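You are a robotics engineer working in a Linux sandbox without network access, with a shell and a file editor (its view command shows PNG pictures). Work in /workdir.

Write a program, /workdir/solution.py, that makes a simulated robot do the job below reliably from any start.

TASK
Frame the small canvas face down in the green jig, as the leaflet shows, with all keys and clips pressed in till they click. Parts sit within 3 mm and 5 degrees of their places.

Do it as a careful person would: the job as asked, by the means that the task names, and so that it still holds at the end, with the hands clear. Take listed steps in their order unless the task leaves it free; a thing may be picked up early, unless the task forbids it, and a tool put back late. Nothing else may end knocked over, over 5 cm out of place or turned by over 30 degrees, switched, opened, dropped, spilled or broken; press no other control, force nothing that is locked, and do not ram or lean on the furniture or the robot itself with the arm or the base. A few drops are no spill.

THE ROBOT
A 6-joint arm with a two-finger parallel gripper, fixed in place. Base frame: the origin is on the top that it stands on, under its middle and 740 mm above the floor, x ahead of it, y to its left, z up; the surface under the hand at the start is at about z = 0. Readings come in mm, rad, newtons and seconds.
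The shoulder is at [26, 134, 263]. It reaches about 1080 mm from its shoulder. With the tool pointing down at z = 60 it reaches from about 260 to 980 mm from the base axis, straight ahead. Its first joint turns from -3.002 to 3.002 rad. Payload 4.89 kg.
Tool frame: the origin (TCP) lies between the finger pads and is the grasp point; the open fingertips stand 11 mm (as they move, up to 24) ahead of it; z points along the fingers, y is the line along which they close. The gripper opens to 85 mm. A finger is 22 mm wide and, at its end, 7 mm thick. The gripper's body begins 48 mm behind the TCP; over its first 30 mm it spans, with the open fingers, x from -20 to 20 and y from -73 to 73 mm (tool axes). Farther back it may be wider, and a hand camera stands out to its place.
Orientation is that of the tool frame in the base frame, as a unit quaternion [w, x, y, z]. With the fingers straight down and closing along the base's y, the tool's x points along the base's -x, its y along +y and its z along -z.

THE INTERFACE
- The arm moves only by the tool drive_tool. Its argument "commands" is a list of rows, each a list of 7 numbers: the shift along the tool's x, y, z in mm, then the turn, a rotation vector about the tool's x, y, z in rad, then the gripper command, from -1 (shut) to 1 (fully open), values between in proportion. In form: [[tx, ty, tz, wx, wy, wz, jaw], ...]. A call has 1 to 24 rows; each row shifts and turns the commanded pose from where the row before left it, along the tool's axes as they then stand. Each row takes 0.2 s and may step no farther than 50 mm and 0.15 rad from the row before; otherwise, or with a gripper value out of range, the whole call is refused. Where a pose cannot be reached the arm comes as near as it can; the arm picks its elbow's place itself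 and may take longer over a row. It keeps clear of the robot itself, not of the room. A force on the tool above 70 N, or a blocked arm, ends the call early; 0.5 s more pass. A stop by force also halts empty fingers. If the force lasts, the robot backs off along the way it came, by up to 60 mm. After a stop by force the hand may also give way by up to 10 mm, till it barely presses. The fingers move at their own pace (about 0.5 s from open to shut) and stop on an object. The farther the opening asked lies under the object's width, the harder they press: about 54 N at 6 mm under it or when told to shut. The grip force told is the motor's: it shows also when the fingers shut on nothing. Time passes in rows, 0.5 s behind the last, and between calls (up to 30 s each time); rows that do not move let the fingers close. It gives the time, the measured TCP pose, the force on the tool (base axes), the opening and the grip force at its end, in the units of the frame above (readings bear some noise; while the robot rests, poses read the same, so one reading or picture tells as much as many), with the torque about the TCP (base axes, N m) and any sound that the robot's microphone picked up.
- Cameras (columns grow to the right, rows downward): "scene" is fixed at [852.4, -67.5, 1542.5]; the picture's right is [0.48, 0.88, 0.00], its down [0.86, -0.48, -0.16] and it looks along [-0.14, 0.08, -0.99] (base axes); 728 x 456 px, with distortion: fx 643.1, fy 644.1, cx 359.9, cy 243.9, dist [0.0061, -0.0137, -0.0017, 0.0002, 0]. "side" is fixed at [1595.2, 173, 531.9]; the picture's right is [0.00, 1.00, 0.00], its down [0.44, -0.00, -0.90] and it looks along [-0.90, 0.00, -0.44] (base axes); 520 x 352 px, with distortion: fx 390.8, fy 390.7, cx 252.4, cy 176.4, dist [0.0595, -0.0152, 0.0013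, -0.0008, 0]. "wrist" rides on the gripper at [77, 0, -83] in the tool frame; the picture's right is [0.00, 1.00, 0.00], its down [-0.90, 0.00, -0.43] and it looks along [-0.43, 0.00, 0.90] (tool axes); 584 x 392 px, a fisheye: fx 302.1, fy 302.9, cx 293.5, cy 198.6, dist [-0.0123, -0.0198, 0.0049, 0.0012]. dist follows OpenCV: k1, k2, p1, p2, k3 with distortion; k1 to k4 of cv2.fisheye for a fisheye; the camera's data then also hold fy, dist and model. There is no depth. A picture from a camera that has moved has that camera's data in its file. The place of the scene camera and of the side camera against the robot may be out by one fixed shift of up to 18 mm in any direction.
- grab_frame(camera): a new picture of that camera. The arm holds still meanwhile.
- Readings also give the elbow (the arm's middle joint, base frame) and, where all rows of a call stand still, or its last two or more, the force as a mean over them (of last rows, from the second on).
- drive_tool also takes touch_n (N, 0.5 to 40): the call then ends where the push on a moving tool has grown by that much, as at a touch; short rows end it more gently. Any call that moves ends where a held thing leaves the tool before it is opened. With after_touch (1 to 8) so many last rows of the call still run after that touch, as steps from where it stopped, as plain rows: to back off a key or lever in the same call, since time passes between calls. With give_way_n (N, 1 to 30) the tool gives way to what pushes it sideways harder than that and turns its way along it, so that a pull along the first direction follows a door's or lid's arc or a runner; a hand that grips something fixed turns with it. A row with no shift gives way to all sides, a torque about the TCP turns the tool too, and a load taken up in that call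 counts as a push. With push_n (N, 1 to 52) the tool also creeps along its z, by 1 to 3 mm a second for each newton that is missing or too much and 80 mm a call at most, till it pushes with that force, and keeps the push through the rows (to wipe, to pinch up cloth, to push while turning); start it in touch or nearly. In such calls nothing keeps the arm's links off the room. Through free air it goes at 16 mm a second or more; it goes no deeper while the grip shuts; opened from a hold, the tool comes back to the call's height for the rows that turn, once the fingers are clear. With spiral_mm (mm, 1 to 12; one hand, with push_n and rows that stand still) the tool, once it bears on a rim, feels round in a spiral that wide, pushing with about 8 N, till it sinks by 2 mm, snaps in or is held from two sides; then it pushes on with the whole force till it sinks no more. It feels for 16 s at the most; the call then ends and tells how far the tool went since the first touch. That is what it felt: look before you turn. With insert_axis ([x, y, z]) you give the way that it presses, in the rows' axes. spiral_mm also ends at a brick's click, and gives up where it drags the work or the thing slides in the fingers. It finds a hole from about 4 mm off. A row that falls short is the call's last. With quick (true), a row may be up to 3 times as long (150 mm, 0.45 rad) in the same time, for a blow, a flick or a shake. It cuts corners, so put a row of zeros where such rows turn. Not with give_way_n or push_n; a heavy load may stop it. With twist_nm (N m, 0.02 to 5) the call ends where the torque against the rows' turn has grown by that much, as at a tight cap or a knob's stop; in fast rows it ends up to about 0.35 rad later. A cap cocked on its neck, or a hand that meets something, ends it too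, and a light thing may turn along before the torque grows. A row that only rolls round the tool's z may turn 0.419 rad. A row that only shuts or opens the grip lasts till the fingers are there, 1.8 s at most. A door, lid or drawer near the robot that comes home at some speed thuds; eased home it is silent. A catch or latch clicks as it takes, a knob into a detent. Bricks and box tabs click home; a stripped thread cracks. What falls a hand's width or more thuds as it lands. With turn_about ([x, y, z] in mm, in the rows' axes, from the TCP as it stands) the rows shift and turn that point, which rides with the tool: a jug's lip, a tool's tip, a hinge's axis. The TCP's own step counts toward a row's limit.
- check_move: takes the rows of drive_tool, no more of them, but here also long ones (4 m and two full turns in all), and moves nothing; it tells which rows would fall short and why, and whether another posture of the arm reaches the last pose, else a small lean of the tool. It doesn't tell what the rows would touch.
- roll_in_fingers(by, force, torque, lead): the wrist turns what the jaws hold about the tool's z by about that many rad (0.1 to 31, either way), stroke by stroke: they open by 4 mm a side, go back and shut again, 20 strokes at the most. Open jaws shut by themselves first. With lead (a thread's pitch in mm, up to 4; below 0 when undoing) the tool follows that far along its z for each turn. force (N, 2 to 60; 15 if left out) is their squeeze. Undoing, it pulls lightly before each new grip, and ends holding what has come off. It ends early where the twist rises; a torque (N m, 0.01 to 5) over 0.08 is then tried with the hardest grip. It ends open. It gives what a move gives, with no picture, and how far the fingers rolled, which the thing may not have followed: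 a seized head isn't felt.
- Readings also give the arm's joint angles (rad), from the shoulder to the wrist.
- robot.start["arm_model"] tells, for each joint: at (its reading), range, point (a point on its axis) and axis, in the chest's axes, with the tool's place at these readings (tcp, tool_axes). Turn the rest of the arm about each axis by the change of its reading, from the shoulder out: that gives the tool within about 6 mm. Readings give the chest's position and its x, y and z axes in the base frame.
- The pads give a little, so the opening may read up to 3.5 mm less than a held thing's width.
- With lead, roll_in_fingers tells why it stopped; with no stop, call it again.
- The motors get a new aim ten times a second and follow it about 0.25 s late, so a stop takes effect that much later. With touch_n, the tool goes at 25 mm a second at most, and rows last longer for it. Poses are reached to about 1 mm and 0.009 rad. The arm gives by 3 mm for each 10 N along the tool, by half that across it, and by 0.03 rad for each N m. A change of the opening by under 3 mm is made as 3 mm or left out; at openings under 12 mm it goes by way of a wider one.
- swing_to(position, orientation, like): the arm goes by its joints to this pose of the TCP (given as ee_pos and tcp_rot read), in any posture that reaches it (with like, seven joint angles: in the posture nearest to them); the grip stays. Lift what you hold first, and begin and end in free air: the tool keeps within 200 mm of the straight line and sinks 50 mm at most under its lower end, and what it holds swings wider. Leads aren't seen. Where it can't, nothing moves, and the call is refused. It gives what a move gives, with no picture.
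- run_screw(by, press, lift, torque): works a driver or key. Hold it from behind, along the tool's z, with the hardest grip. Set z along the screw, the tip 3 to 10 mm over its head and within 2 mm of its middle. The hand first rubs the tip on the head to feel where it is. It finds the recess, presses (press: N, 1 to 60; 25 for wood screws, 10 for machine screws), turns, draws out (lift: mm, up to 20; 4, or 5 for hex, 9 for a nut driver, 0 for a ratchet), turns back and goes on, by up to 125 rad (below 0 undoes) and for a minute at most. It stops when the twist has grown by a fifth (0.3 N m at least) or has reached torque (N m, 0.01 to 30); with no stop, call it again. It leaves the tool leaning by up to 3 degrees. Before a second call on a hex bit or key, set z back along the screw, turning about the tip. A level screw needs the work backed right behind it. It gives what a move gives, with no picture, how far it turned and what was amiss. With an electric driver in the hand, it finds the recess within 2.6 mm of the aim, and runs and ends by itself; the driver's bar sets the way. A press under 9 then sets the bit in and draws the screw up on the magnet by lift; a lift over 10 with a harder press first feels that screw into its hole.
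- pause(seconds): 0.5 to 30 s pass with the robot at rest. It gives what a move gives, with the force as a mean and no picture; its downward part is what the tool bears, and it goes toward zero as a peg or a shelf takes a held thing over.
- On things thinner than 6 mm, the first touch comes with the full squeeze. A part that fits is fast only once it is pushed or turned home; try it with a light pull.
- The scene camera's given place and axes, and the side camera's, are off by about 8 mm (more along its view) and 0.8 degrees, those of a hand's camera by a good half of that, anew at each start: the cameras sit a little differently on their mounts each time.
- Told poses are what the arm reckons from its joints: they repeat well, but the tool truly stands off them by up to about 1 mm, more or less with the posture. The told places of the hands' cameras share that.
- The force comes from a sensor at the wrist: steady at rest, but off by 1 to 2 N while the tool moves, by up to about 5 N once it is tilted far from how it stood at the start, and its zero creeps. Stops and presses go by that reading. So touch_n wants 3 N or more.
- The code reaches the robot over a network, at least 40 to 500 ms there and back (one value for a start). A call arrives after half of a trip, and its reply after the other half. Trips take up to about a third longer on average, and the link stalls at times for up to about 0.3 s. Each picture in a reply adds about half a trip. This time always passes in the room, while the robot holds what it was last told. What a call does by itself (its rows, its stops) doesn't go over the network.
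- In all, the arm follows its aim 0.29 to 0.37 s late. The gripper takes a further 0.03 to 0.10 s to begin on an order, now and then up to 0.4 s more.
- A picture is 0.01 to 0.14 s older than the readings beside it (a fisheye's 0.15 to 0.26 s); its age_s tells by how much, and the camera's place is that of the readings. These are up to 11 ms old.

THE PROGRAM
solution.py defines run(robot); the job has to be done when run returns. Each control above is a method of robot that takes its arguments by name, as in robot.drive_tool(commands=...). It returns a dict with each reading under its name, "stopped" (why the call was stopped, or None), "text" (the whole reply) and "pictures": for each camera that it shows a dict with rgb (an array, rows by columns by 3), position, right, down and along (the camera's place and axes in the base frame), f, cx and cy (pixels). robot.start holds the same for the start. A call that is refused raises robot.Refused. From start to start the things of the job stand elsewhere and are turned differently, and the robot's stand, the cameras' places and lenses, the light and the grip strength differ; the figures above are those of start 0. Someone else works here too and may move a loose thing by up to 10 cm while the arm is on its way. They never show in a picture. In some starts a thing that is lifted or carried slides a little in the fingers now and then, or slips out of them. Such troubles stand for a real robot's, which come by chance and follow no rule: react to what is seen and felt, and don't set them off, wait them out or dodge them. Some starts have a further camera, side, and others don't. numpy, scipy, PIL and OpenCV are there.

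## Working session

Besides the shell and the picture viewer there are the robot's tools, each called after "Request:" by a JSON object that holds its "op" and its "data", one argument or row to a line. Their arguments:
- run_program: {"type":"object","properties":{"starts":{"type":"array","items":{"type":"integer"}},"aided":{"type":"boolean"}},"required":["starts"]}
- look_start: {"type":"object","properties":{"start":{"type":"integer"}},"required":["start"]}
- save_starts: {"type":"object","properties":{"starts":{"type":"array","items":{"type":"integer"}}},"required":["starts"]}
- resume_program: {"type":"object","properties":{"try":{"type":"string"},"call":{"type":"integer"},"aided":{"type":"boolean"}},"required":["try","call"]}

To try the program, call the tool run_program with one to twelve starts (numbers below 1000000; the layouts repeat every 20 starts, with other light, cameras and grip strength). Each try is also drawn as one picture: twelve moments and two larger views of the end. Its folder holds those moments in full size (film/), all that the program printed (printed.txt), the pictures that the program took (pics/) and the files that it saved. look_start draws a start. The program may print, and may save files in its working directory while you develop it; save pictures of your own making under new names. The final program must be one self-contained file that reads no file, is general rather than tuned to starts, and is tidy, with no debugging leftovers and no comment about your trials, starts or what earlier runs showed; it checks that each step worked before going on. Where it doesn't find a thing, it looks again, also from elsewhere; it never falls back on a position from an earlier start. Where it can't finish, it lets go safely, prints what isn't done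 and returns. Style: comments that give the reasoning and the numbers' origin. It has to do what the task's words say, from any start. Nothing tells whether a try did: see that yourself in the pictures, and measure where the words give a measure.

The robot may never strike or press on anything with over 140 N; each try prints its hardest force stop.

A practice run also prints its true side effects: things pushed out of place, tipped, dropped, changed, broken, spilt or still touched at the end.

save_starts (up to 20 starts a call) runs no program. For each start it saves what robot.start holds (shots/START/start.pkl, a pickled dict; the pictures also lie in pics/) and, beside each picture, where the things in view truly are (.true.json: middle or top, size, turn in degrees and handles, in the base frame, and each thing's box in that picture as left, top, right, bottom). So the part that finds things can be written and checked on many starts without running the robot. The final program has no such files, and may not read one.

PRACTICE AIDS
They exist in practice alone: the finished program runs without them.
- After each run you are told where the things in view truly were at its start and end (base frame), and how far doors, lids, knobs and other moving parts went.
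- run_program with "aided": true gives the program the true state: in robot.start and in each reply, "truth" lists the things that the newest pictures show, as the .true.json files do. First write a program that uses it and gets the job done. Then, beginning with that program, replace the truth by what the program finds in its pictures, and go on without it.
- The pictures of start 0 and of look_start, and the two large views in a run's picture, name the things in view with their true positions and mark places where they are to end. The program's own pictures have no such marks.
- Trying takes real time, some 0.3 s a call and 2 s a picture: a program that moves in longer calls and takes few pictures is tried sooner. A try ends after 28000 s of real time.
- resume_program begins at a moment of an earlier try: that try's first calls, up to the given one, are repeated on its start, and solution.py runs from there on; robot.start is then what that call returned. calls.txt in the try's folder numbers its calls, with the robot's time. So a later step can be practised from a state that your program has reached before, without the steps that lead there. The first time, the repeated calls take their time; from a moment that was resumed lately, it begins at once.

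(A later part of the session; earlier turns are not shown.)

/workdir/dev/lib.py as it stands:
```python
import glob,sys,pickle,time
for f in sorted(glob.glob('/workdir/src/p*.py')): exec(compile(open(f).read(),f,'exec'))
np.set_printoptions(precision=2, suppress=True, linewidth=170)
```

```bash
cd /workdir; cat src/p9*
```

```text
# ----------------------------------------------------------------------------------------
# The job, in the leaflet's order: long mouldings, short ones, keys, canvas, clips
# ----------------------------------------------------------------------------------------

TRIES = 20  # for each part
PRESSES = 6  # on a part that does not click
FORCES = (8, 14, 20, 27, 35, 43, 50)  # N; push fits take up to 45


class Seat:
    """Where a part belongs, in the axes of the jig or of the frame."""

    def __init__(self, kind, pose):
        self.kind, self.pose = kind, pose
        self.part, self.done, self.tries = None, False, 0
        self.fast = False  # the part has been heard to click home
        self.clicks = self.presses = 0  # clicks heard before it was put in; presses on it since

    def vacate(self):
        self.part.placed = False
        self.part.failures += 0.5
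        self.part, self.done, self.fast, self.presses = None, False, False, 0


def all_seats():
    x, y = (FRAME_LENGTH - MOULDING_WIDTH) / 2, (FRAME_WIDTH - MOULDING_WIDTH) / 2  # the middle lines
    sides = [turn(z=rad(angle)) @ shift(y=-off) for angle, off in ((180, y), (0, y), (90, x), (-90, x))]
    seats = [Seat(kind, raised(side, PLATE_TOP)) for kind, side in zip((LONG, LONG, SHORT, SHORT), sides)]
    seats += [Seat(KEYS, level((x * i, y * j, FRAME_TOP - KEY_HEIGHT / 2), -i * j * rad(45)))
              for i, j in ((1, 1), (-1, -1), (1, -1), (-1, 1))]
    seats += [Seat(PICTURE, shift(z=PLATE_TOP + LIP_HEIGHT))]
    return seats + [Seat(CLIPS, side @ level((0, HOLE_OFFSET, FRAME_TOP), rad(90))) for side in sides]


class Framer(Handler):
    def __init__(self, robot):
        super().__init__(robot)
        self.seats = all_seats()
        self.frame = None  # once laid, it has 0.8 mm of play each way in the jig

    def place_of(self, seat):
        return (self.jig if seat.kind in (LONG, SHORT) else self.frame) @ seat.pose

    # ---- getting a part into the hand

    def goals(self, seat):
        """Where a part may be let go. Keys and canvas fit either way round, and a clip can be
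        turned once it is in its hole. A key is held by its upper half, so it goes half in."""
        turns = {KEYS: (0, 180), PICTURE: (0, 180), CLIPS: sorted(range(-165, 181, 15), key=abs)}
        place = raised(self.place_of(seat), {KEYS: KEY_HEIGHT / 2 + 1, CLIPS: 1.0}.get(seat.kind, 0))
        return [place @ turn(z=rad(angle)) for angle in turns.get(seat.kind, [0])]

    def plan_fitting(self, part, seat, boxes):
        grasps = self.reachable(part, grasps_of(part, *FITTING_FACES[part.kind]), boxes)
        return self.plan(part, grasps, self.goals(seat), boxes)

    def seat_holds(self, pose, seat, boxes):
        """The holds that a part lying this way up offers and that have room at the seat."""
        grasps = grasps_of(Thing(seat.kind, pose, 1.0, None), *FITTING_FACES[seat.kind])
        return [g for g, gap in zip(grasps, self.hold_room(self.goals(seat), grasps, boxes).max(0)) if gap > LEAST_ROOM]

    def plan_two_goes(self, part, seat, boxes):
        """A plan to lay the part where it can then be taken as the seat needs it. Failing that,
        any open spot is a step forward."""
        def handy(spots):
            return self.handy_spots(spots, self.seat_holds(spots[0], seat, boxes), boxes)

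        plan = self.plan_aside(part, boxes, pick=handy)
        if plan or not self.seat_is_open(part, seat, boxes):
            return plan
        return self.plan_aside(part, boxes, pick=lambda spots: [s for s in spots if distance(s, part.pose) > 50])

    def seat_is_open(self, part, seat, boxes):
        return bool(self.seat_holds(righted(part.pose, HANDY_WAYS_UP[part.kind][0]), seat, boxes))

    def frame_in_reach(self, boxes):
        """Whether an upright hand has room over each corner and side of the frame."""
        return all(self.room([hand_pose(apply(self.jig, (x, y, 95)), yaw) for yaw in np.radians(range(0, 360, 45))],
                             46, boxes, 5).max() > 5 for x, y in lattice([-138, 0, 138], [-108, 108]))

    def make_way(self, part, seat):
        """Moves whatever keeps the hand from a part: a neighbour, else the leaflet."""
        def possible(boxes):
            return self.can_take(part, boxes, rough) and self.seat_is_open(part, seat, boxes)

        rough = part.failures >= 1  # such holds are apt to slip, so room for a proper one is sought first
        part.failures += 0.5
        around = [Box(pose, (-60, -60, -60), (60, 60, 60), 60) for pose in (part.pose, self.place_of(seat))]
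        near = sorted((thing for thing in self.in_the_way(around) if thing is not part and thing.failures < 2),
                      key=lambda thing: min(box.gap(thing.points()).min() for box in part.boxes()))
        for thing in near:
            if possible(self.boxes(part, thing)) and self.plan_aside(thing, self.boxes(thing), around):
                return self.set_aside(thing, around)
        if possible(self.boxes(part, leaflet=False)):
            return self.shift_leaflet(self.leaflet_places(), lambda b: self.frame_in_reach(b) and possible(b), part)
        if near and possible(self.boxes(part, *near, leaflet=False)):
            return self.set_aside(near[0], around)
        part.failures += 0.5
        raise Failed(f"a {part.kind.name} cannot be taken where it lies")

    def fetch(self, seat):
        """Takes a part with a hold that suits the seat, and returns the pose it is to get."""
        def promise(part):
            plan = self.plan_fitting(part, seat, self.boxes(part))
            ease = 0.03 * (1 + plan.worth) if plan else 0
            return min(part.best, 0.88) + 0.02 * part.sure - 0.06 * part.failures + ease

        for _ in range(6):
            self.search(seat.kind)
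            room = [Box(self.place_of(seat), low, high, 5) for low, high in seat.kind.boxes]
            strays = sorted(self.in_the_way(room), key=lambda thing: thing.kind is seat.kind)
            if strays and strays[0].kind is not seat.kind:
                self.set_aside(strays[0])
                continue
            part = strays[0] if strays else max(self.loose(seat.kind), key=promise)
            self.inspect(part)
            ready, boxes = part.kind is not KEYS or self.stands_on_foot(part), self.boxes(part)
            plan = ready and self.plan_fitting(part, seat, boxes)
            if plan:
                self.take(part, plan.grasp)
                return plan.goal
            plan = self.plan_two_goes(part, seat, boxes) if ready else self.plan_righting(part, boxes)
            if plan:
                self.take(part, plan.grasp)
                self.set_down(plan.goal)
            else:
                self.make_way(part, seat)
        raise Failed(f"no {seat.kind.name} could be taken as it is needed")

    # ---- putting parts in; each is true if the part is down in its place

    def height_over(self, goal):
        return self.held_pose[2, 3] - goal[2, 3]

    def lay_moulding(self, goal):
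        """The blocks leave 0.8 mm each way, less than the arm is true to. So one end dips in
        well clear of its block and is led into its corner; then the other end clears its own.
        The commands overshoot by 1 to 2 mm, which the arm's give takes up."""
        span = (FRAME_LENGTH if self.held.kind is LONG else FRAME_WIDTH) - MOULDING_WIDTH

        def at(along, first, second):
            """For each end: how far it is inward of its place, and how far above it."""
            yaw, tilt = np.subtract(first, second) / span
            return goal @ shift(along, *np.add(first, second) / 2) @ turn(y=-tilt, z=yaw)

        # Outside its place the moulding passes the mitres, down to just over the 10 mm high blocks.
        self.bring(goal @ shift(0, -5, 32))
        self.poise(goal @ shift(0, -5, 29))
        if self.guide(goal @ shift(0, -5, 15), 3, touch_n=4) and self.height_over(goal) > 18:
            return False
        self.guide(at(-5, (2.5, 15), (-7, 15)), 1.5)
        self.guide(at(-5, (2.5, 2), (-7, 15)), 2)
        self.guide(at(1.8, (-0.5, 2), (-7, 15)), 1)
        self.guide(at(1.8, (-1.5, 2), (3, 15)), 1)  # in from over the block, against the mitre
        self.guide(at(1.5, (-1.5, 0), (3, 6)), 2)
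        self.guide(at(1.0, (-1.5, 0), (-3, 6)), 1)  # out against the block, or lip would land on lip
        self.guide(at(0.5, (-1.5, 0), (-2, -1)), 2)
        if self.height_over(goal) > LIP_HEIGHT / 2:  # an end lies on its neighbour's lip or on a block
            return False
        self.guide(goal @ shift(y=-0.3), 2)
        return True

    def sink(self, goal, start, end, enough, force):
        """Lowers the held part from `start` to `end` mm over its goal. If it bears on a rim
        while more than `enough` too high, it feels round for the opening."""
        self.poise(raised(goal, start))
        unloaded = self.arm.force[2]  # the sensor is off by up to 5 N with the hand tilted far
        if self.guide(raised(goal, end), 1.2, touch_n=4) and self.height_over(goal) > enough:
            self.guide(raised(goal, end), 0.6, touch_n=force + 1)  # on the chamfer it only needs more push
        if self.height_over(goal) > enough:
            self.arm.push(max(force + unloaded, 2.0), spiral=4)
        if self.height_over(goal) > enough:
            self.feel_hold()
            return False
        return True

    def set_key(self, goal):
        """With the key 25 mm over the slot the camera sees both, so that its own error drops out."""
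        self.bring(raised(goal, KEY_HEIGHT / 2 + 24))
        slot, share, _ = fit_outline(SLOT, raised(goal, -1), [self.snap()], (1, 1, 0, 0, 0, 0.01), (2.5, 2, 1.5))
        return self.sink(raised(slot, 1) if share > 0.5 else goal, KEY_HEIGHT / 2 + 6, 0.5, 4, 10)

    def lay_canvas(self, goal):
        self.bring(raised(goal, CANVAS_HEIGHT + 10))
        return self.sink(goal, CANVAS_HEIGHT + 4, -1, 4, 8)

    def stand_clip(self, goal):
        """The pin has 0.4 mm of play. Between the fingers the camera sees both hole and knob."""
        self.bring(raised(goal, PIN_LENGTH + 14))
        view, across = self.snap(), self.arm.pose[:3, 1]
        hole, share, _ = fit_outline(HOLE, raised(goal, -1), [view], (1.5, 1.5, 0, 0, 0, 0), (2.5, 2, 1.5))
        off = knob_offset(view, apply(self.held_pose, KNOB_TOP * UP), across) * across
        return self.sink(shift(*-off) @ raised(hole, 1) if share > 0.7 else goal, PIN_LENGTH + 3, 1.5, 4, 7)

    # ---- finishing and checking

    def check_frame(self, seat=None):
        """Looks whether each moulding that was laid lies in its place, and where the frame is."""
        self.set_jaws(85)
        view = self.look(apply(self.jig, (0, 0, FRAME_TOP)), 310)
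        keyed = any(seat.part for seat in self.seats if seat.kind is KEYS)
        amiss = []
        for seat in [seat for seat in self.seats[:4] if seat.part and not keyed]:
            place = self.place_of(seat)
            pose, share, _ = fit_outline(seat.kind.look, place, [view], (2, 2, 0, 0, 0, 0.01), (4, 3, 2, 1.5))
            seat.part.pose = pose
            if share < 0.45 or distance(pose, place) > 2.5 or norm(turn_between(pose, place)) > rad(1):
                amiss.append(seat.kind.name)
                seat.vacate()
        self.update(view)
        if amiss:
            raise Failed(f"a {amiss[0]} does not lie in its place")
        if all(seat.part for seat in self.seats[:4]):
            self.frame, _, _ = fit_outline(FRAME, self.jig, [view], (0.8, 0.8, 0, 0, 0, 0.004), (3, 2, 1.5))

    def press(self, seat, top):
        """Presses on the top of a part with the shut fingertips, harder step by step, till a click
        is heard. Returns how far above that top they ended. A repeat comes from another side."""
        arm = self.arm
        self.set_jaws(0)
        # With its elbow bent by over 2.55 rad the arm chatters on a hard stop. Leaning the hand
        # by 12 degrees opens the elbow; it then presses with the outer edge of one fingertip.
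        tools = np.array([hand_pose(top, yaw) @ turn(x=lean) @ shift(y=-7 * np.sign(lean), z=-finger_reach(0))
                          for yaw, lean in lattice(np.radians(range(0, 360, 15)), np.radians([0, -12, 12]))])
        costs = 20 * np.maximum(posture(tools)[0][:, 2] - 2.54, 0) + 50 * (1 + tools[:, 2, 2])
        costs += [0.3 * abs(norm(turn_between(arm.aim, tool)) - 0.5 * seat.presses) for tool in tools]
        tool = tools[np.where(self.room(raised(tools, 3), 0, self.boxes()) > 0, costs, 99).argmin()]
        self.travel(raised(tool, 18))
        arm.settle(raised(tool, 18), 0.5)
        before = arm.clicks
        arm.nudge(-18 * UP, 2.5, touch_n=4)
        for force in FORCES:
            # What stands high is cocked or beside its place, and only gets a light push.
            if arm.clicks > before or force > 15 and arm.pose[2, 3] > tool[2, 3] + 4:
                break
            arm.push(force)
        height = arm.pose[2, 3] - tool[2, 3]
        arm.lift_off(20)
        seat.fast |= arm.clicks > seat.clicks  # a clip may have clicked as it was stood in
        seat.presses += 1
        return height

    def press_key(self, seat):
        top = apply(self.place_of(seat), KEY_HEIGHT / 2 * UP)
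        height = self.press(seat, top)
        if seat.fast and height < 2:
            return
        self.set_jaws(85)
        view = self.look(top, 160)
        _, share, _ = fit_outline(KEY_FACE, self.place_of(seat), [view], (1, 1, 0, 0, 0, 0.02), (2.5, 2, 1.5))
        if share < 0.5 or height > 4:
            seat.vacate()
            self.update(view, [KEYS])
            raise Failed("a key is not in its slot")

    def check_canvas(self, seat):
        self.set_jaws(85)
        place = self.place_of(seat)
        view = self.look(place[:3, 3], 300)
        pose, share, _ = fit_outline(CANVAS, place, [view], (2, 2, 3, 0.03, 0.03, 0.01), (4, 3, 2, 1.5))
        off = pose[:3, 3] - place[:3, 3]
        if share < 0.6 or norm(off[:2]) > 3 or off[2] > 3 or norm(turn_between(pose, place)) > rad(1.5):
            seat.vacate()
            self.update(view)
            raise Failed("the canvas does not lie in the frame")

    def turn_clip(self, part, place):
        """Takes the standing clip by its knob, the fingertips above its tab, and turns it."""
        arm = self.arm
        grasps = [Grasp(hand_pose((3 + finger_reach(KNOB_WIDTH)) * UP, yaw), 26, KNOB_WIDTH, 1.0)
                  for yaw in np.radians(range(0, 360, 30))]
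        plan = self.plan(part, self.reachable(part, grasps, self.boxes(part)), [place], self.boxes(part))
        if not plan:
            raise Failed("there is no room to turn a clip")
        self.set_jaws(plan.grasp.opening)
        self.travel(raised(part.pose @ plan.grasp.tool, self.hover_height(part, plan.grasp)))
        self.close_on(part, plan.grasp)
        try:
            arm.follow(glide(arm.aim, place @ inv(part.pose) @ arm.aim, finger_points(KNOB_WIDTH), 5, 0.12))
        finally:
            self.let_go()

    def press_clip(self, seat):
        """The tab is turned over the canvas first, for a clip that has clicked is fast."""
        place = self.place_of(seat)
        for _ in range(4):
            for slant in (0.0, 0.3):  # from straight above, the tab may mirror the lamp
                view = self.look(place[:3, 3], 150, slant=slant)
                pose = find_tab(view, place[:3, 3])
                if pose is not None:
                    break
            else:
                seat.vacate()
                self.update(view, [CLIPS])
                raise Failed("a clip does not stand in its hole")
            seat.part.pose = pose
            if norm(turn_between(pose, place)) < rad(4.5 if seat.fast else 2.5):
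                break
            self.turn_clip(seat.part, moved(place, pose[:3, 3]))
        else:
            raise Failed("a clip's tab does not point inward")
        self.press(seat, np.r_[pose[:2, 3], FRAME_TOP + KNOB_TOP])

    def fill(self, seat):
        put_in, finish = {LONG: (self.lay_moulding, self.check_frame), SHORT: (self.lay_moulding, self.check_frame),
                          KEYS: (self.set_key, self.press_key), PICTURE: (self.lay_canvas, self.check_canvas),
                          CLIPS: (self.stand_clip, self.press_clip)}[seat.kind]
        if not seat.part:
            if seat.kind is PICTURE:
                self.check_frame()  # the keys have drawn the frame together
            goal = self.fetch(seat)
            seat.clicks = self.arm.clicks
            for _ in range(2):
                if put_in(goal):
                    break
                self.arm.nudge(15 * UP, 5)
            else:
                raise Failed(f"a {seat.kind.name} did not go into its place")
            seat.part, self.held.placed = self.held, True
            self.let_go()
            seat.part.pose = moved(goal, self.place_of(seat)[:3, 3])
        finish(seat)
        # Under the fingertips a part is as low without the click as with it, so only the sound tells.
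        if seat.kind.small and not seat.fast and seat.presses < PRESSES:
            raise Failed(f"a {seat.kind.name} did not click")
        seat.done = True

    # ---- the whole job

    def set_up(self):
        self.calibrate(self.get_bearings())
        self.leaflet_home = self.leaflet
        self.survey(RIGHT_SIDE)

    def free_shoulder(self):
        """The leaflet may stand so near the robot that the arm cannot swing to the mouldings."""
        hands = np.array([hand_pose(apply(self.jig, (x, y, 100)), 0) for x, y in ((-500, -80), (-400, 120))])
        needed = np.nanmin(posture(hands)[0][:, 0])
        if self.swing_range(self.boxes())[0] > needed:
            self.shift_leaflet(self.leaflet_places(),
                               lambda boxes: self.swing_range(boxes)[0] < needed and self.frame_in_reach(boxes))

    def put_leaflet_back(self):
        def astray():
            """Either limit alone shifts its middle by less than a third of the 5 cm allowed."""
            home = self.leaflet_home
            return distance(self.leaflet, home) > 15 or norm(turn_between(self.leaflet, home)) > rad(7)

        if astray():
            self.shift_leaflet(self.leaflet_home[None], lambda boxes: True)
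        if astray():
            raise Failed("the leaflet did not follow the hand")

    def persist(self, step, tries):
        """Repeats a step till it works, with the hand made free between the tries."""
        trouble = None
        for _ in range(tries):
            try:
                if trouble:
                    self.recover(trouble)
                return step()
            except TROUBLES as failure:
                trouble = str(failure)
                print("trying again:", trouble)
        raise Failed(trouble)

    def next_part(self):
        seat = next(seat for seat in self.seats if not seat.done)
        seat.tries += 1
        if seat.tries <= TRIES:
            self.fill(seat)

    def assemble(self):
        self.persist(self.set_up, 3)
        self.persist(self.free_shoulder, TRIES)
        self.survey(LEFT_SIDE)
        while not all(seat.done for seat in self.seats):
            pops = self.arm.pops
            self.persist(self.next_part, TRIES)
            if self.arm.pops > pops:  # a push fit has come undone, so all are pressed again
                for seat in self.seats:
                    seat.done &= not seat.fast
            if any(seat.tries > TRIES for seat in self.seats):
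                raise Failed("a part keeps coming out of its place")

    def withdraw(self):
        """Leaves the hand empty, open and well above the work."""
        arm = self.arm
        if self.held:
            try:
                self.recover("")
            except TROUBLES:
                if self.held:  # straight down onto whatever is there, so that it does not fall
                    arm.nudge(-self.held_pose[2, 3] * UP, 3, touch_n=4)
                    self.let_go()
        self.back_off()
        if self.leaflet_home is not None:
            try:
                self.persist(self.put_leaflet_back, 8)
            except Failed:
                print("not done: the leaflet is not back in its place")
            self.set_jaws(85)
            self.look(self.jig[:3, 3], 360)


def run(robot):
    framer = Framer(robot)
    try:
        framer.assemble()
    except TROUBLES as trouble:
        print("giving up:", trouble)
    try:
        framer.withdraw()
    except TROUBLES as trouble:
        print("the hand stays where it is:", trouble)
    missing = [seat.kind.name for seat in framer.seats if not seat.done or seat.kind.small and not seat.fast]
    print("not done: " + ", ".join(missing) if missing else "the canvas is framed")
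```

```bash
cd /workdir; cat src/p7*; cat /tmp/x4.py; cat /tmp/k7.py; cat dev/devlog.py
```

```text
# ----------------------------------------------------------------------------------------
# Ways to take hold of the parts
# ----------------------------------------------------------------------------------------

# A pair of faces for the jaws, in the part's axes: the line along which they close, groups
# of points that the pads should cover, the part's width there (0 if it is not known), the
# opening to come in with, planes (normal, offset) that the fingers must stay beyond, and
# how good a hold it is.
Faces = namedtuple("Faces", "axis contacts width opening planes worth")
Grasp = namedtuple("Grasp", "tool opening width worth")  # the tool's pose is in the part's axes
LEANS = np.radians([0, -15, 15, -30, 30, -45, 45, -58, 58])


def spread(middle, half, count=5):
    return middle + np.linspace(-half, half, count)


def bar_faces(axis, middle, width, openings, floors, top, worth):
    """Both sides of a bar round a point; the fingertips stay above a floor."""
    heights = np.linspace(floors[0] + 1, top - 1, 5)
    contacts = middle + lattice(spread(0, 9), heights) @ [np.cross(axis, Z), Z]
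    return [Faces(axis, [contacts], width, opening, [(Z, floor)], worth - 0.02 * (openings[0] - opening))
            for opening in openings for floor in floors]


# Mouldings are taken above the lip and near the middle, so that they hang level. Where they
# lie close together only the 7 mm thin ends of the fingers go between them.
MOULDING_FACES = [faces for x in (0, -25, 25, -55, 55) for faces in
                  bar_faces(Y, x * X, MOULDING_WIDTH, (46, 40), (10, 17.5), MOULDING_HEIGHT, 1 - abs(x) / 130)]
# The canvas lies face down, so the fingertips stay 6 mm above its cloth.
CROSSBAR_FACES = [faces for y in (0, -28, 28) for faces in
                  bar_faces(X, y * Y, CROSSBAR_WIDTH, (36,), (6,), CANVAS_HEIGHT, 1 - abs(y) / 100)]
STRETCHER_SPOTS = [(X, -106, 0), (X, 106, 0), (Y, -34, -76), (Y, -34, 76), (Y, 34, -76), (Y, 34, 76)]
STRETCHER_FACES = [faces for axis, x, y in STRETCHER_SPOTS for faces in
                   bar_faces(axis, x * X + y * Y, STRETCHER_WIDTH, (42,), (5.5,), CANVAS_HEIGHT, 0.8)]
KEY_FACES = [Faces(X, [lattice([0], spread(0, 6), spread(0, 7, 8))], 20, 32, [], 1.6),
             Faces(Y, [lattice([x], [0], spread(0, 7, 8)) for x in (-9, 9)], 14.4, 27, [], 1.3),
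             Faces(Z, [lattice(spread(0, 8), spread(0, 4), [0])], KEY_HEIGHT, 28, [], 1.0)]
ABOVE_TAB = (Z, TAB_THICKNESS + 1.2)
KNOB_FACES = [Faces(X, [lattice([0], spread(0, 3), spread(7.2, 4.2))], KNOB_WIDTH, 26, [ABOVE_TAB], 1.3),
              Faces(Y, [lattice(spread(0, 3), [0], spread(7.2, 4.2))], KNOB_WIDTH, 26, [], 1.2)]
TAB_FACES = [Faces(Z, [lattice(spread(19, 7), spread(0, 5), [0.8])], TAB_THICKNESS, 16, [(X, 9.0)], 1.0)]

# Any hold will do to set a part aside. To put it in, the fingers must also clear the frame.
ANY_FACES = {LONG: MOULDING_FACES, SHORT: MOULDING_FACES, PICTURE: CROSSBAR_FACES + STRETCHER_FACES,
             KEYS: KEY_FACES, CLIPS: KNOB_FACES + TAB_FACES}
FITTING_FACES = {LONG: (MOULDING_FACES, []), SHORT: (MOULDING_FACES, []), PICTURE: (CROSSBAR_FACES, []),
                 KEYS: (KEY_FACES[:2], [(Z, 0.5)]), CLIPS: (KNOB_FACES, [ABOVE_TAB])}
HANDY_WAYS_UP = {LONG: [Z], SHORT: [Z], PICTURE: [Z], KEYS: [Z], CLIPS: [Y, -Y]}


def handy_ways_up(part):
    """The directions that a part had best be laid with upward, each with the faces to hold it by.
    A hold gives a quarter turn at most, and often less."""
    up = part.pose[2, :3]
    ways = sorted((way for way in HANDY_WAYS_UP[part.kind] if way @ up > -0.5), key=lambda way: -way @ up)
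    if part.kind is KEYS:  # from its head or an end it goes by way of its side; from 48 degrees on it topples
        ways += [Y, -Y] if up[2] < 0.5 and abs(up[1]) < 0.7 else []
        ways += [apply(turn(*rad(65) * np.cross(up, way)), up) for way in ways if abs(way @ up) < 0.1]
    ways = [(way, ANY_FACES[part.kind]) for way in ways]
    if part.kind is CLIPS and up[2] < -0.9:  # it stands on its knob; from 51 degrees on it topples
        ways += [(apply(turn(y=rad(-angle)), -Z), KNOB_FACES) for angle in (85, 62)]
    return ways


def rough_faces(part):
    """The jaws across a small part from any side. It turns as they shut, so such a hold only
    serves to take it out of a corner."""
    if not part.kind.small:
        return []
    core = lattice(*[spread(0, 5, 3)] * 3) + (6.8 * Z if part.kind is CLIPS else 0)
    faces = []
    for yaw in np.radians(range(0, 180, 15)):
        axis = apply(turn(z=yaw), X) @ part.pose[:3, :3]
        low, high = np.percentile(part.kind.look.corners @ axis, [0, 100])
        contacts = core + np.outer((low + high) / 2 - core @ axis, axis)
        faces.append(Faces(axis, [contacts], 0, 4 * math.ceil((high - low + 7) / 4), [], 0.5))
    return faces


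def ground_plane(kind, up, clearance):
    """The plane just above what a small part rests on, when `up` (its axes) is upward."""
    return up, (kind.look.corners @ up).min() + clearance


def pinches(faces, up, planes):
    """For each lean about the closing line: the fingers set so that the pads cover the most,
    and set a little to either side of that, in case something is in the way."""
    if abs(up @ faces.axis) > 0.62:
        return
    down = faces.axis * (up @ faces.axis) - up
    contacts = np.array(faces.contacts)
    middle = contacts.mean((0, 1))
    tips = lattice(np.arange(-14, 14.1, 1.0), np.arange(-8, 14, 0.25))
    fingers = finger_points(faces.opening) - finger_reach(faces.opening) * Z
    for lean in LEANS:
        z = apply(turn(*lean * faces.axis), down / norm(down))
        axes = np.array([np.cross(faces.axis, z), faces.axis, z])
        points = middle + tips @ axes[::2]
        free = np.ones(len(tips), bool)
        for normal, offset in faces.planes + planes:
            free &= points @ normal + (fingers @ axes @ normal).min() >= offset
        across, ahead = np.moveaxis((contacts - middle) @ axes[::2].T - tips[free, None, None], -1, 0)
        cover = (np.minimum(11 - np.abs(across), -ahead) / 2).clip(0, 1).mean(-1).min(-1)
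        hold = cover - 0.005 * np.abs(tips[free, 0]) + 0.003 * tips[free, 1]
        if hold.max(initial=0) < 0.2:
            continue
        aside = tips[free, 0] - tips[free, 0][hold.argmax()]
        for band in [aside == 0] + [aside > 4, aside < -4] * (faces.width <= 20):
            k = np.where(band, hold, 0).argmax()
            for side in (1, -1) if band[k] and hold[k] >= 0.2 else ():
                tool = shift(*points[free][k] - finger_reach(faces.width) * z)
                tool[:3, :3] = axes.T * [side, side, 1]
                yield Grasp(tool, faces.opening, faces.width, faces.worth * hold[k] - 0.2 * abs(lean))


def grasps_of(part, faces, planes):
    up = part.pose[2, :3]
    # A small part that leans on something is also tried with the fingertips above that.
    clearances = [0.9, 6.0] if np.abs(up).max() < 0.98 else [0.9]
    grounds = [[ground_plane(part.kind, up, c)] for c in clearances] if part.kind.small else [[]]
    return [grasp for pair in faces for ground in grounds for grasp in pinches(pair, up, planes + ground)]



def run(robot):
    global foot_evidence
    f = Framer(_Robot(robot)); f.set_up(); f.tumbled = True
    def truth(key):
        t = min((t for t in f.truth if 'key' in t['name']), key=lambda t: norm(t['centre'] - key.point)); return t['tilt'], t['centre'][2]
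    keys = [k for k in f.loose(KEYS) if k.best > 0.9 and f.can_take(k, f.boxes(k), False)]
    key = keys[0]
    real = foot_evidence; seen = []
    for sign in (-1, 1):
        def foot_evidence(v, p):
            n = len(_FOOT); r = real(v, p); seen.extend(f'{x[0]:.2f}/{x[1]}' for x in _FOOT[n:]); return sign * r
        for _ in range(8):
            try:
                if key not in f.things: key = min(f.loose(KEYS), key=lambda k: norm(k.point - key.point))
                f.inspect(key); seen.clear(); r = f.stands_on_foot(key)
                builtins.print(sign, r, key.point.round(), truth(key), *seen)
                if r: break
                plan = f.plan_righting(key, f.boxes(key))
                if not plan: print('no plan'); return
                f.take(key, plan.grasp); f.set_down(plan.goal)
            except Failed as e:
                print(str(e)[:60]); f.recover(str(e))
    builtins.print('cpu', time.process_time())
exec(open('/workdir/dev/logs.py').read().split("if __name__")[0])
import glob
ims=[]
for run in sys.argv[1:]:
    L=load(run); tilt=0
    for i,e in enumerate(L):
        t=[t for t in e['things'] if t[0]=='key' and not t[2]]
        if not t: continue
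        t=min(t,key=lambda t:norm(t[1][:3,3]-e['tool'][:3,3]))
        for x in e['truth'] or []:
            if 'key' in x['name'] and norm(x['centre']-t[1][:3,3])<10: tilt=x['tilt']
        if 'stands_on_foot' not in e['by'] or tilt!=180: continue
        v=mkview(e)
        _FOOT.clear(); foot_evidence(v,t[1]); pose,m=fit_solid(KEY,t[1],[v],(1.5,1.5,0,0,0,0.1),3); foot_evidence(v,pose)
        if len(_FOOT)<2: print(run,i,'none'); continue
        print(run,i,*[f"{x[0]:.2f} c{x[1]} th{x[2]}" for x in _FOOT],(pose[:3,3]-t[1][:3,3]).round(1),round(math.degrees(norm(turn_between(pose,t[1]))),1))
        P=pose[:3,3]; p=v.project(P); d=norm(P-v.pose[:3,3]); rr=int(16*302/d)
        ims.append(label(cv2.resize(cv2.getRectSubPix(bgr(v),(2*rr,2*rr),tuple(float(x) for x in p.round()+.5)),(300,300),interpolation=cv2.INTER_CUBIC),f"{run[-2:]} {i} {_FOOT[0][0]:.2f}"))
sheet(ims,5,'a')


import pickle, time, inspect as _inspect, functools, builtins
np.set_printoptions(precision=2, suppress=True, linewidth=200)
_T = open('trace.txt', 'w'); _N = dict(pics=0, calls=0, t=0.0, depth=0)
def note(*a): builtins.print(f"{_N['calls']:4d} {_N['t']:6.0f} p{_N['pics']:<3d}" + ' ' * _N['depth'], *a, file=_T, flush=True)
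def print(*a): note('PRINT', *a); builtins.print(f"[c{_N['calls']} p{_N['pics']}]", *a)
class _Robot:
    def __init__(s, r): s.r = r; s.start = r.start; s.Refused = r.Refused
    def __getattr__(s, name):
        def call(**k):
            o = getattr(s.r, name)(**k); _N['calls'] += 1; _N['t'] = o.get('time_s', _N['t'])
            if name == 'drive_tool' and (o.get('stopped') or o.get('heard')):
                note('  >', o.get('heard') or '', (o.get('stopped') or '')[:75], np.array(o['ee_pos']), np.array(o['wrist_force']))
            if name == 'check_move' and 'short' in o['text']: note('  > check', o['text'][:150])
            return o
        return call
def snap(self):
    self.arm.rest(1)
    o = self.robot.grab_frame(camera="wrist"); pic = o["pictures"]["wrist"]
    view = View(pic, self.mount, self.gain); view.hide_hand(self.arm.pose, self.arm.width)
    view.truth = self.truth = o.get('truth'); view.index = _N['pics']; _N['pics'] += 1
    with open('log.pkl', 'ab') as f:
        pickle.dump(dict(pic=pic, tool=self.arm.pose, width=self.arm.width, mount=self.mount, balance=self.gain, truth=view.truth, jig=self.jig, leaflet=self.leaflet,
            by='<'.join(s.function for s in _inspect.stack(0)[1:9] if s.function != 'traced'), held=self.held and (self.held.kind.name, self.grasp), call=_N['calls'],
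            frame=getattr(self, 'frame', None), home=self.leaflet_home, things=[(t.kind.name, t.pose, t.placed, t.match) for t in self.things]), f)
    return view
Workplace.snap = snap
def _d(self, x):
    if isinstance(x, Thing): return f"<{x.kind.name} {apply(inv(self.jig), x.point).round()} m{x.match:.2f} f{x.failures}>"
    if isinstance(x, Seat): return f"<seat {x.kind.name} {x.pose[:2, 3].round()}>"
    if isinstance(x, Grasp): return f"<g o{x.opening} w{x.worth:.2f}>"
    if isinstance(x, np.ndarray) and x.shape == (4, 4): return f"{apply(inv(self.jig), x[:3, 3]).round(1)}/{math.degrees(yaw_of(inv(self.jig) @ x)):.1f}"
    if isinstance(x, (bool, float, np.bool_, str)): return str(x)[:6]
    if isinstance(x, tuple): return ' '.join(_d(self, y) for y in x)
    return ''
def trace(name):
    f = getattr(Framer, name)
    def traced(self, *a, **k):
        note(name, *[_d(self, x) for x in a]); _N['depth'] += 1
        try: r = f(self, *a, **k)
        finally: _N['depth'] -= 1
        if name == 'stands_on_foot' and _FOOT: note(' foot', r, [(float(x[0]), *x[1:]) for x in _FOOT]); _FOOT.clear()
        if name in ('lay_moulding', 'sink', 'close_on', 'press'): note(' =', _d(self, r), _d(self, self.held_pose) if self.held else '', 'F', self.arm.force, 'M', self.arm.moment, 'w', self.arm.width)
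        return r
    setattr(Framer, name, traced)
for _n in 'stands_on_foot fill take close_on set_down set_aside make_way shift_leaflet slide_leaflet recover lay_moulding sink press turn_clip search_near drag'.split():
    if hasattr(Framer, _n): trace(_n)
_fo, _fs, _th, _ch = fit_outline, fit_solid, find_tab, Handler.bring
def _diff(a, b): d = inv(a) @ b; return np.r_[d[:3, 3], np.degrees(turn_between(np.eye(4), d))].round(1)
def fit_outline(o, pose, *a, **k):
    r = _fo(o, pose, *a, **k); by = _inspect.stack(0)[1].function
    if by not in ('find_large', 'find_jig', 'fit_large'): note(' fit', by, f"{r[1]:.2f}", _diff(pose, r[0]))
    return r
def fit_solid(o, pose, *a, **k):
    r = _fs(o, pose, *a, **k); by = _inspect.stack(0)[1].function
    if by not in ('search_solid', '<listcomp>'): note(' fit', by, f"{r[1]:.2f}", _diff(pose, r[0]))
    return r
def find_tab(view, hole):
    r = _th(view, hole); note(' tab', r is not None and f"{math.degrees(yaw_of(r)):.1f} {r[:2, 3] - hole[:2]}", [(t['centre'], t['yaw'] + 90, t['tilt']) for t in view.truth or [] if t['name'] == 'canvas clip' and norm(t['centre'] - hole) < 30]); return r
def bring(self, pose):
    _ch(self, pose); p = apply(self.held_pose, self.held.kind.middle)
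    if 'truth' not in self.robot.start: return
    if self.held.kind.small: return
    for t in self.truth or []:
        if norm(t['centre'] - p) < 20: note(' held: truth - est', (t['centre'] - p).round(1), 'yaw', t['yaw'], round(math.degrees(yaw_of(self.held_pose)), 1), 'tilt', t['tilt'])
Handler.bring = bring
_run = run
def run(robot):
    t = time.time(); c = time.process_time(); _run(_Robot(robot)); print(f"robot {_N['t']:.0f} s, real {time.time() - t:.0f} s, cpu {time.process_time() - c:.0f} s")
```

```bash
cd /workdir; cat dev/logs.py; cat src/p4* | sed -n 1,269p; ls runs | tail -30
```

```text
exec(open('/workdir/dev/lib.py').read())
import os
def load(run):
    L=[]
    with open(f'/workdir/runs/{run}/log.pkl','rb') as f:
        while True:
            try: L.append(pickle.load(f))
            except EOFError: break
    if run[:3]<'033':
        w=CAST.get(run,[np.array([1.05,1,.95])]*3)[2]
        for e in L: e['balance']=np.ravel(e['balance'])[-2:][0]*w[1]/w
    return L
CAST=pickle.load(open('/workdir/dev/cast.pkl','rb'))
def mkview(e,last=None):
    last=last or e
    v=View(e['pic'],last['mount'],last['balance']); v.hide_hand(e['tool'],e['width']); v.truth=e['truth']; v.e=e; return v
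def bgr(v): return v.rgb.clip(0,255).astype(np.uint8)[...,::-1].copy()
def dots(im,v,P,c):
    for p in v.project(np.asarray(P)): cv2.circle(im,tuple(int(x) for x in p.round()),0,c,1)
def sheet(ims,cols,name='a',scale=1):
    ims=list(ims)
    while len(ims)%cols: ims.append(np.zeros_like(ims[0]))
    m=np.vstack([np.hstack(ims[k:k+cols]) for k in range(0,len(ims),cols)])
    cv2.imwrite(f'/workdir/view/{name}.jpg',cv2.resize(m,None,fx=scale,fy=scale,interpolation=cv2.INTER_AREA if scale<1 else cv2.INTER_CUBIC),[1,90])
def label(im,t): cv2.putText(im,str(t),(5,20),0,0.6,(0,255,255),2); return im
if __name__=='__main__' and len(sys.argv)>1 and sys.argv[0].endswith('logs.py'):
    L=load(sys.argv[1]); idx=eval(sys.argv[2]) if len(sys.argv)>2 else range(len(L))
    sheet([label(bgr(mkview(L[i])),f"{i} {L[i]['by'][:40]}") for i in idx],int(sys.argv[3]) if len(sys.argv)>3 else 4,scale=float(sys.argv[4]) if len(sys.argv)>4 else .7)
# ----------------------------------------------------------------------------------------
# The things: sizes in mm, measured with the hand camera and the jaws
# ----------------------------------------------------------------------------------------

# Colour mixes (red, green, blue) in which a material stands out from its surroundings.
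WOOD = (1.0, -0.7, 1.0)    # brass and the green plate come out as dark as the bench
WARM = (1.0, 0.0, -0.6)    # wood and gilding alike
WHITE = (0.0, 0.0, 1.0)    # wood and brass have little blue
BENCH_GREY = 60.0          # pictures are scaled so that the bench is this bright


def brass(view):
    """Polished brass shows anything from olive to white, so on the dark bench brightness counts.
    Near wood or cloth only its hue does: that mix is zero for both of them, but grainier."""
    red, green, blue = np.moveaxis(cv2.GaussianBlur(view.rgb, (0, 0), 0.8), -1, 0)
    bright, yellow = view.channel((0.3, 0.7, -0.7)), view.channel((0.3, 0.7, -0.85))
    hue = 3 * (green - blue - 0.83 * (red - green))
    pale = np.uint8((red > 1.3 * BENCH_GREY) & (hue < 0.45 * yellow))
    zoom = view.pose[2, 3] / view.focal[0] / BAR_CELL
    pale = cv2.dilate(backdrop(cv2.resize(pale, None, fx=zoom, fy=zoom)), np.ones((25, 25)))
    on_pale = np.minimum(yellow, hue).clip(0.15 * BENCH_GREY) + 0.15 * BENCH_GREY  # level with the bench
    return np.where(cv2.resize(pale, red.shape[::-1]), on_pale, bright)


# The jig is screwed to the bench; in its axes (x along it, y to the back) the top spans this.
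BENCH_MIDDLE, BENCH_HALF = np.array([0.0, 125.0]), np.array([600.0, 350.0])
PLATE_TOP, BLOCK_TOP = 12.0, 22.2
MOULDING_WIDTH, MOULDING_HEIGHT, LIP_WIDTH, LIP_HEIGHT = 34.0, 24.0, 7.0, 6.0
FRAME_LENGTH, FRAME_WIDTH = 310.0, 250.0
FRAME_TOP = PLATE_TOP + MOULDING_HEIGHT
HOLE_OFFSET = 2.0  # the clip's hole lies so far inward of a moulding's middle line
KEY_HEIGHT, CANVAS_HEIGHT, CLOTH_TOP, CROSSBAR_WIDTH, STRETCHER_WIDTH = 16.0, 18.0, 3.0, 22.0, 28.0
KNOB_WIDTH, KNOB_TOP, TAB_THICKNESS, PIN_LENGTH = 14.0, 12.0, 1.6, 10.0
# The leaflet's origin is the middle of its front edge; BOARD has y up its face.
BOARD = shift(z=2.0) @ turn(x=rad(60))
BOARD_WIDTH, BOARD_LENGTH, FOOT_DEPTH = 420.0, 303.0, 193.0


def at_height(corners, z):
    return np.c_[corners, np.full(len(corners), z)]


def rectangle(x0, x1, y0, y1, z):
    return at_height([(x0, y0), (x1, y0), (x1, y1), (x0, y1)], z)


def circle(x, y, radius, z, sides=10):
    angles = np.arange(sides) * math.tau / sides
    return at_height(np.c_[x + radius * np.cos(angles), y + radius * np.sin(angles)], z)


def moulding_outline(length):
    """Origin under the middle of the body, y toward the lip. Each mitre has half a dovetail
    slot, 10.4 deep, that widens from 7.6 to 15."""
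    middle = np.array([length / 2 - 17, 0.0])
    along, into = np.array([-1, 1]) / math.sqrt(2), np.array([-1, -1]) / math.sqrt(2)
    end = np.array([(length / 2, -17), middle - 3.8 * along, middle - 7.5 * along + 10.4 * into,
                    middle + 7.5 * along + 10.4 * into, middle + 3.8 * along, (length / 2 - 34, 17)])
    return Outline(WOOD, [at_height(np.vstack([end, end[::-1] * [-1, 1]]), MOULDING_HEIGHT)],
                   [circle(0, HOLE_OFFSET, 3.4, MOULDING_HEIGHT)], spacing=20)


def moulding_silhouette(length):
    """For the view from between the fingers, which misses the ends. There the gilded lip may be
    as pale as the wood, so its far edge is used, against the ground."""
    x, lip = length / 2 - 40, 17 + LIP_WIDTH
    sides = [[(-x, -17, MOULDING_HEIGHT), (x, -17, MOULDING_HEIGHT)], [(x, lip, LIP_HEIGHT), (-x, lip, LIP_HEIGHT)]]
    return Outline(WARM, [], [circle(0, HOLE_OFFSET, 3.4, MOULDING_HEIGHT)], sides, spacing=3)


BLOCK = np.array([(155.8, 125.8), (105.8, 125.8), (105.8, 143.4), (173.4, 143.4), (173.4, 75.8), (155.8, 75.8)])
JIG = Outline(WOOD, [at_height(BLOCK * corner, BLOCK_TOP) for corner in lattice([-1, 1], [-1, 1])])
SCREWS = at_height(lattice([-164.6, 164.6], [-134.6, 134.6]), BLOCK_TOP)  # brass, in the blocks' corners
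NOTCH = np.array([(180, 75.8), (155.8, 75.8), (155.8, 125.8), (105.8, 125.8), (105.8, 150)])
GREEN_FACE = at_height(np.vstack([NOTCH, NOTCH[::-1] * [-1, 1], -NOTCH, NOTCH[::-1] * [1, -1]]), 0)
HOLDER = Outline(WOOD, [rectangle(-105, 105, -25, 25, 16)], [circle(x, 0, 3.7, 16) for x in (-75, -25, 25, 75)])
CANVAS = Outline(WHITE, [rectangle(-120, 120, -90, 90, CANVAS_HEIGHT)], pale_sides=True)
LEAFLET = Outline(WHITE, [rectangle(-BOARD_WIDTH / 2, BOARD_WIDTH / 2, 0, BOARD_LENGTH, 0)], spacing=15)
SLOT = Outline(WOOD, [], [at_height([(10.4, -7.5), (10.4, 7.5), (0, 3.8), (-10.4, 7.5), (-10.4, -7.5), (0, -3.8)], 0)])
HOLE = Outline(WOOD, [], [circle(0, 0, 3.3, 0, 16)])
KEY_FACE = Outline(WHITE, [at_height([(10, -7.2), (10, 7.2), (0, 3.6), (-10, 7.2), (-10, -7.2), (0, -3.6)], 8)])
FRAME = Outline(WOOD, [rectangle(-155, 155, -125, 125, FRAME_TOP)],
                [rectangle(-121, 121, -91, 91, FRAME_TOP)], spacing=12)


class Solid:
    """A small part made of convex prisms, to be drawn and compared with pictures. Each
    prism comes with an anchor; drawing the far anchors first hides what should be hidden."""

    def __init__(self, mix, prisms, attitudes):
        self.mix, self.attitudes = mix, attitudes
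        self.anchors = np.array([anchor for _, _, _, anchor in prisms], float)
        self.corners, self.faces, normals = np.zeros((0, 3)), [], []
        for k, (base, z0, z1, _) in enumerate(prisms):
            base, n, first = np.asarray(base, float)[:, :2], len(base), len(self.corners)
            self.corners = np.vstack([self.corners, at_height(base, z0), at_height(base, z1)])
            faces = [np.arange(n), n + np.arange(n)]
            faces += [np.array([i, (i + 1) % n, n + (i + 1) % n, n + i]) for i in range(n)]
            self.faces += [(k, first + face) for face in faces]
            sides = np.cross(at_height(np.roll(base, -1, 0) - base, 0), UP)
            normals += [-UP, UP, *(sides / norm(sides, axis=1, keepdims=True))]
        self.normals = np.array(normals)
        self.on_face = self.corners[[face[0] for _, face in self.faces]]
        self.middle = (self.corners.min(0) + self.corners.max(0)) / 2

    def resting(self, attitude, point):
        """The pose with its middle over a point and its lowest corner at that point's height."""
        corners = apply(attitude, self.corners - self.middle)
        return shift(*point) @ shift(z=-corners[:, 2].min()) @ attitude @ shift(*-self.middle)

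    def draw(self, view, pose, origin, size):
        """Two layers for a square of the picture: cover, and light from above."""
        eye = apply(inv(pose), view.pose[:3, 3])
        pixels = (((view.project(apply(pose, self.corners)) - origin) * 3 + 1) * 16).round().astype(np.int32)
        light = (self.normals @ pose[2, :3]).clip(0) * 255
        facing = np.sum((eye - self.on_face) * self.normals, 1) > 0
        layers = np.zeros((3 * size, 3 * size, 2), np.uint8)
        for prism in np.argsort(-norm(self.anchors - eye, axis=1)):
            for (k, face), shown, shade in zip(self.faces, facing, light):
                if k == prism and shown:
                    cv2.fillConvexPoly(layers, pixels[face], (255, shade), shift=4)
        small = cv2.resize(layers, (size, size), interpolation=cv2.INTER_AREA)
        return cv2.GaussianBlur(small.astype(np.float32) / 255, (0, 0), 1.1)


# The key's origin is its middle, x its long axis. It stands, lies on a side or is on end.
KEY = Solid(WHITE, [([(0, -3.6), (10, -7.2), (10, 7.2), (0, 3.6)], -8, 8, (5, 0, 0)),
                    ([(0, 3.6), (-10, 7.2), (-10, -7.2), (0, -3.6)], -8, 8, (-5, 0, 0))],
            [np.eye(4), turn(x=math.pi / 2), turn(y=math.pi / 2)])
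# The clip's origin is on its pin, under the tab; x runs along the tab, z toward the knob.
# It lies on either side, leans on something or stands on its knob; it rests on its pin and
# either end of the tab, hangs on an edge, or rests on its knob with the tab straight up.
CLIP = Solid(brass, [(circle(0, 0, 2.8, 0, 12), -PIN_LENGTH, 0, (0, 0, -0.8)),
                     (rectangle(-7, 27, -7, 7, 0), 0, TAB_THICKNESS, (0, 0, 0.8)),
                     (circle(0, 0, KNOB_WIDTH / 2, 0, 16), TAB_THICKNESS, KNOB_TOP, (0, 0, 2.4))],
             [turn(x=rad(a)) for a in (90, -90, 125, -125, 55, -55, 180)] + [turn(y=rad(a)) for a in (22, 0, -66, -90)])
# Attitudes that tip any way, about 30 degrees apart, for a part that leans on something.
TIPPED = [turn(x=rad(x)) @ turn(y=rad(y)) for y in (-60, -30, 0, 30, 60)
          for x in range(0, 360, 30 if abs(y) < 60 else 60)]
BARS = [cv2.line(np.zeros((31, 31), np.uint8), (15 - x, 15 - y), (15 + x, 15 + y), 1)
        for x, y in circle(0, 0, 15, 0, 36)[:18, :2].round().astype(int).tolist()]
BAR_CELL = 1.5  # mm a pixel, which makes the bars longer than any small part


def backdrop(image):
    """What is long or wide in an image: bench, plate, mouldings and their edges."""
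    return np.max([cv2.morphologyEx(image, cv2.MORPH_OPEN, bar) for bar in BARS], 0)


class Patch:
    """The square of a picture round a small part, in that part's colour mix, less the backdrop.
    What is darker than the backdrop says nothing: shadows, or white for a brass part."""

    def __init__(self, view, solid, point, radius):
        self.view, self.solid = view, solid
        self.size = 2 * math.ceil(radius * view.scale(point)) + 1
        self.origin = view.project(point).round() - self.size // 2
        margin = math.ceil(30 * view.scale(point))
        steps = np.arange(-margin, self.size + margin)
        pixels = self.origin + np.dstack(np.meshgrid(steps, steps))
        image = cv2.GaussianBlur(view.channel(solid.mix), (0, 0), 0.7)
        image = cv2.remap(image, pixels.astype(np.float32), None, cv2.INTER_NEAREST)
        usable = view.shows(pixels)
        image[~usable] = np.percentile(image[usable], 30) if usable.any() else 0.0
        cells = round(len(steps) / view.scale(point) / BAR_CELL)
        behind = backdrop(cv2.resize(image, (cells, cells), interpolation=cv2.INTER_AREA))
        inner = np.s_[margin:-margin, margin:-margin]
        self.image, self.usable = np.maximum(image - cv2.resize(behind, image.shape), 0)[inner], usable[inner]

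    def draw(self, pose):
        return self.solid.draw(self.view, pose, self.origin, self.size)

    def near(self, pose, margin=4.0):
        """The pixels on and just round the part, so that its neighbours do not count."""
        cover = (self.draw(pose)[..., 0] < 0.3).astype(np.uint8)
        return self.usable & (cv2.distanceTransform(cover, cv2.DIST_L2, 3) < margin * self.view.scale(pose[:3, 3]))

    def colour(self, pose, glints=True):
        """Mean colour of the brighter third of what the part covers, with or without what is
        overexposed: that has lost its hue."""
        row, column = np.nonzero((self.draw(pose)[..., 0] > 0.6) & self.usable)
        covered = row + int(self.origin[1]), column + int(self.origin[0])
        colours, sound = self.view.rgb[covered], ~self.view.overexposed[covered]
        if not glints and sound.sum() >= 3:
            colours = colours[sound]
        return colours[np.argsort(-colours[:, 1])[:1 + len(colours) // 3]].mean(0) if len(colours) else np.ones(3)

    def misses(self, pose, pixels):
        """What the drawing leaves unexplained; the squares sum to 1 where it explains nothing."""
        wanted = self.image[pixels] - self.image[pixels].mean()
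        layers = self.draw(pose)[pixels]
        layers = layers - layers.mean(0)
        weights = np.linalg.solve(layers.T @ layers + 1e-3 * np.eye(2), layers.T @ wanted)
        if weights.sum() < 0:
            weights *= 0
        return (wanted - layers @ weights) / (norm(wanted) + 1e-6)


def fit_solid(solid, pose, views, leeway, rounds=6):
    """Moves a pose, about the part's middle and along the base axes, till the drawing matches
    the views. Returns it with the share of the contrast that it explains."""
    centre = apply(pose, solid.middle)
    pivot = shift(*centre)
    patches = [Patch(view, solid, centre, 28) for view in views]
    spread, free = np.array(leeway, float), np.flatnonzero(leeway)
    probe = np.array([0.35, 0.35, 0.35, 0.03, 0.03, 0.03])  # about a pixel's worth each

    def placed(x):
        return pivot @ wiggle(x) @ inv(pivot) @ pose

    x, match = np.zeros(6), 0.0
    for _ in range(rounds):
        areas = [(patch, patch.near(placed(x))) for patch in patches]
        areas = [(patch, pixels) for patch, pixels in areas if pixels.sum() > 40]
        if not areas:
            return pose, 0.0

        def misses(x):
            return np.concatenate([patch.misses(placed(x), pixels) for patch, pixels in areas])

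        miss = misses(x)
        match = 1 - miss @ miss / len(areas)
        slopes = np.column_stack([(misses(x + d) - misses(x - d)) / 2 for d in np.diag(probe)[free]])
        prior = 0.03 * probe[free] / spread[free]
        step = -np.linalg.solve(slopes.T @ slopes + np.diag(prior ** 2),
                                slopes.T @ miss + prior ** 2 * x[free] / probe[free])
        x[free] += (1.3 * step).clip(-5, 5) * probe[free]
        if np.abs(step).max() < 0.15:
            break
    return placed(x), match


def search_solid(solid, point, view, attitudes, reach=12.0, keep=4):
    """Tries each attitude at each turn near a point of the ground: [(match, pose)], best first."""
    centre = point + 8 * UP
    wide = Patch(view, solid, centre, 22 + reach)
    margin = round(reach * view.scale(centre))
    along_ground = inv((view.project(centre + np.eye(3)[:2]) - view.project(centre)).T)
    found = []
    for attitude in attitudes:
        tries = []
        for yaw in np.arange(0, math.tau, rad(15)):
            pose = solid.resting(turn(z=yaw) @ attitude, point)
            layers = solid.draw(view, pose, wide.origin + margin, wide.size - 2 * margin)
            # Bright on the lit faces, dark in a band round them, nothing asked farther out.
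            look = layers[..., 1] + 0.15 * layers[..., 0]
            look -= cv2.GaussianBlur(look, (0, 0), 3 * view.scale(centre))
            _, score, _, spot = cv2.minMaxLoc(cv2.matchTemplate(wide.image, look / norm(look), cv2.TM_CCORR))
            tries.append((score, shift(*along_ground @ (np.array(spot) - margin)) @ pose))
        found += sorted(tries, key=lambda t: -t[0])[:2]
    found.sort(key=lambda t: -t[0])
    fits = [fit_solid(solid, pose, [view], (3, 3, 0, 0, 0, 0.3), 4)[::-1] for _, pose in found[:keep]]
    return sorted(fits, key=lambda t: -t[0])


def fit_freely(solid, pose, views):
    """For a small part that may lean or hang on something: each attitude that suits the first
    view is slid along the line of sight till it suits the second, then set free altogether."""
    centre, fits = apply(pose, solid.middle), []
    ground = np.r_[centre[:2], apply(pose, solid.corners)[:, 2].min()]
    for _, guess in search_solid(solid, ground, views[0], solid.attitudes + TIPPED, keep=12):
        sight = apply(guess, solid.middle) - views[0].pose[:3, 3]
        patch = Patch(views[1], solid, apply(guess, solid.middle), 44)
        slid = [shift(*sight * height / sight[2]) @ guess for height in np.arange(-20, 21, 1.5)]
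        guess = max(slid, key=lambda pose: np.sum(patch.image * patch.draw(pose).sum(-1)))
        fits.append(fit_solid(solid, guess, views, (3, 3, 3, 0.25, 0.25, 0.25), 10))
    return max(fits, key=lambda fit: fit[1])


060_start167
060_start187
061_start128
061_start129
061_start131
061_start132
061_start133
061_start134
061_start135
061_start136
061_start137
061_start138
061_start207
062_start136
063_start103
064_start103
065_start103
066_start136
067_start12
067_start3
067_start6
067_start79
067_start84
067_start9
068_start12
068_start3
068_start6
068_start79
068_start84
068_start9
```

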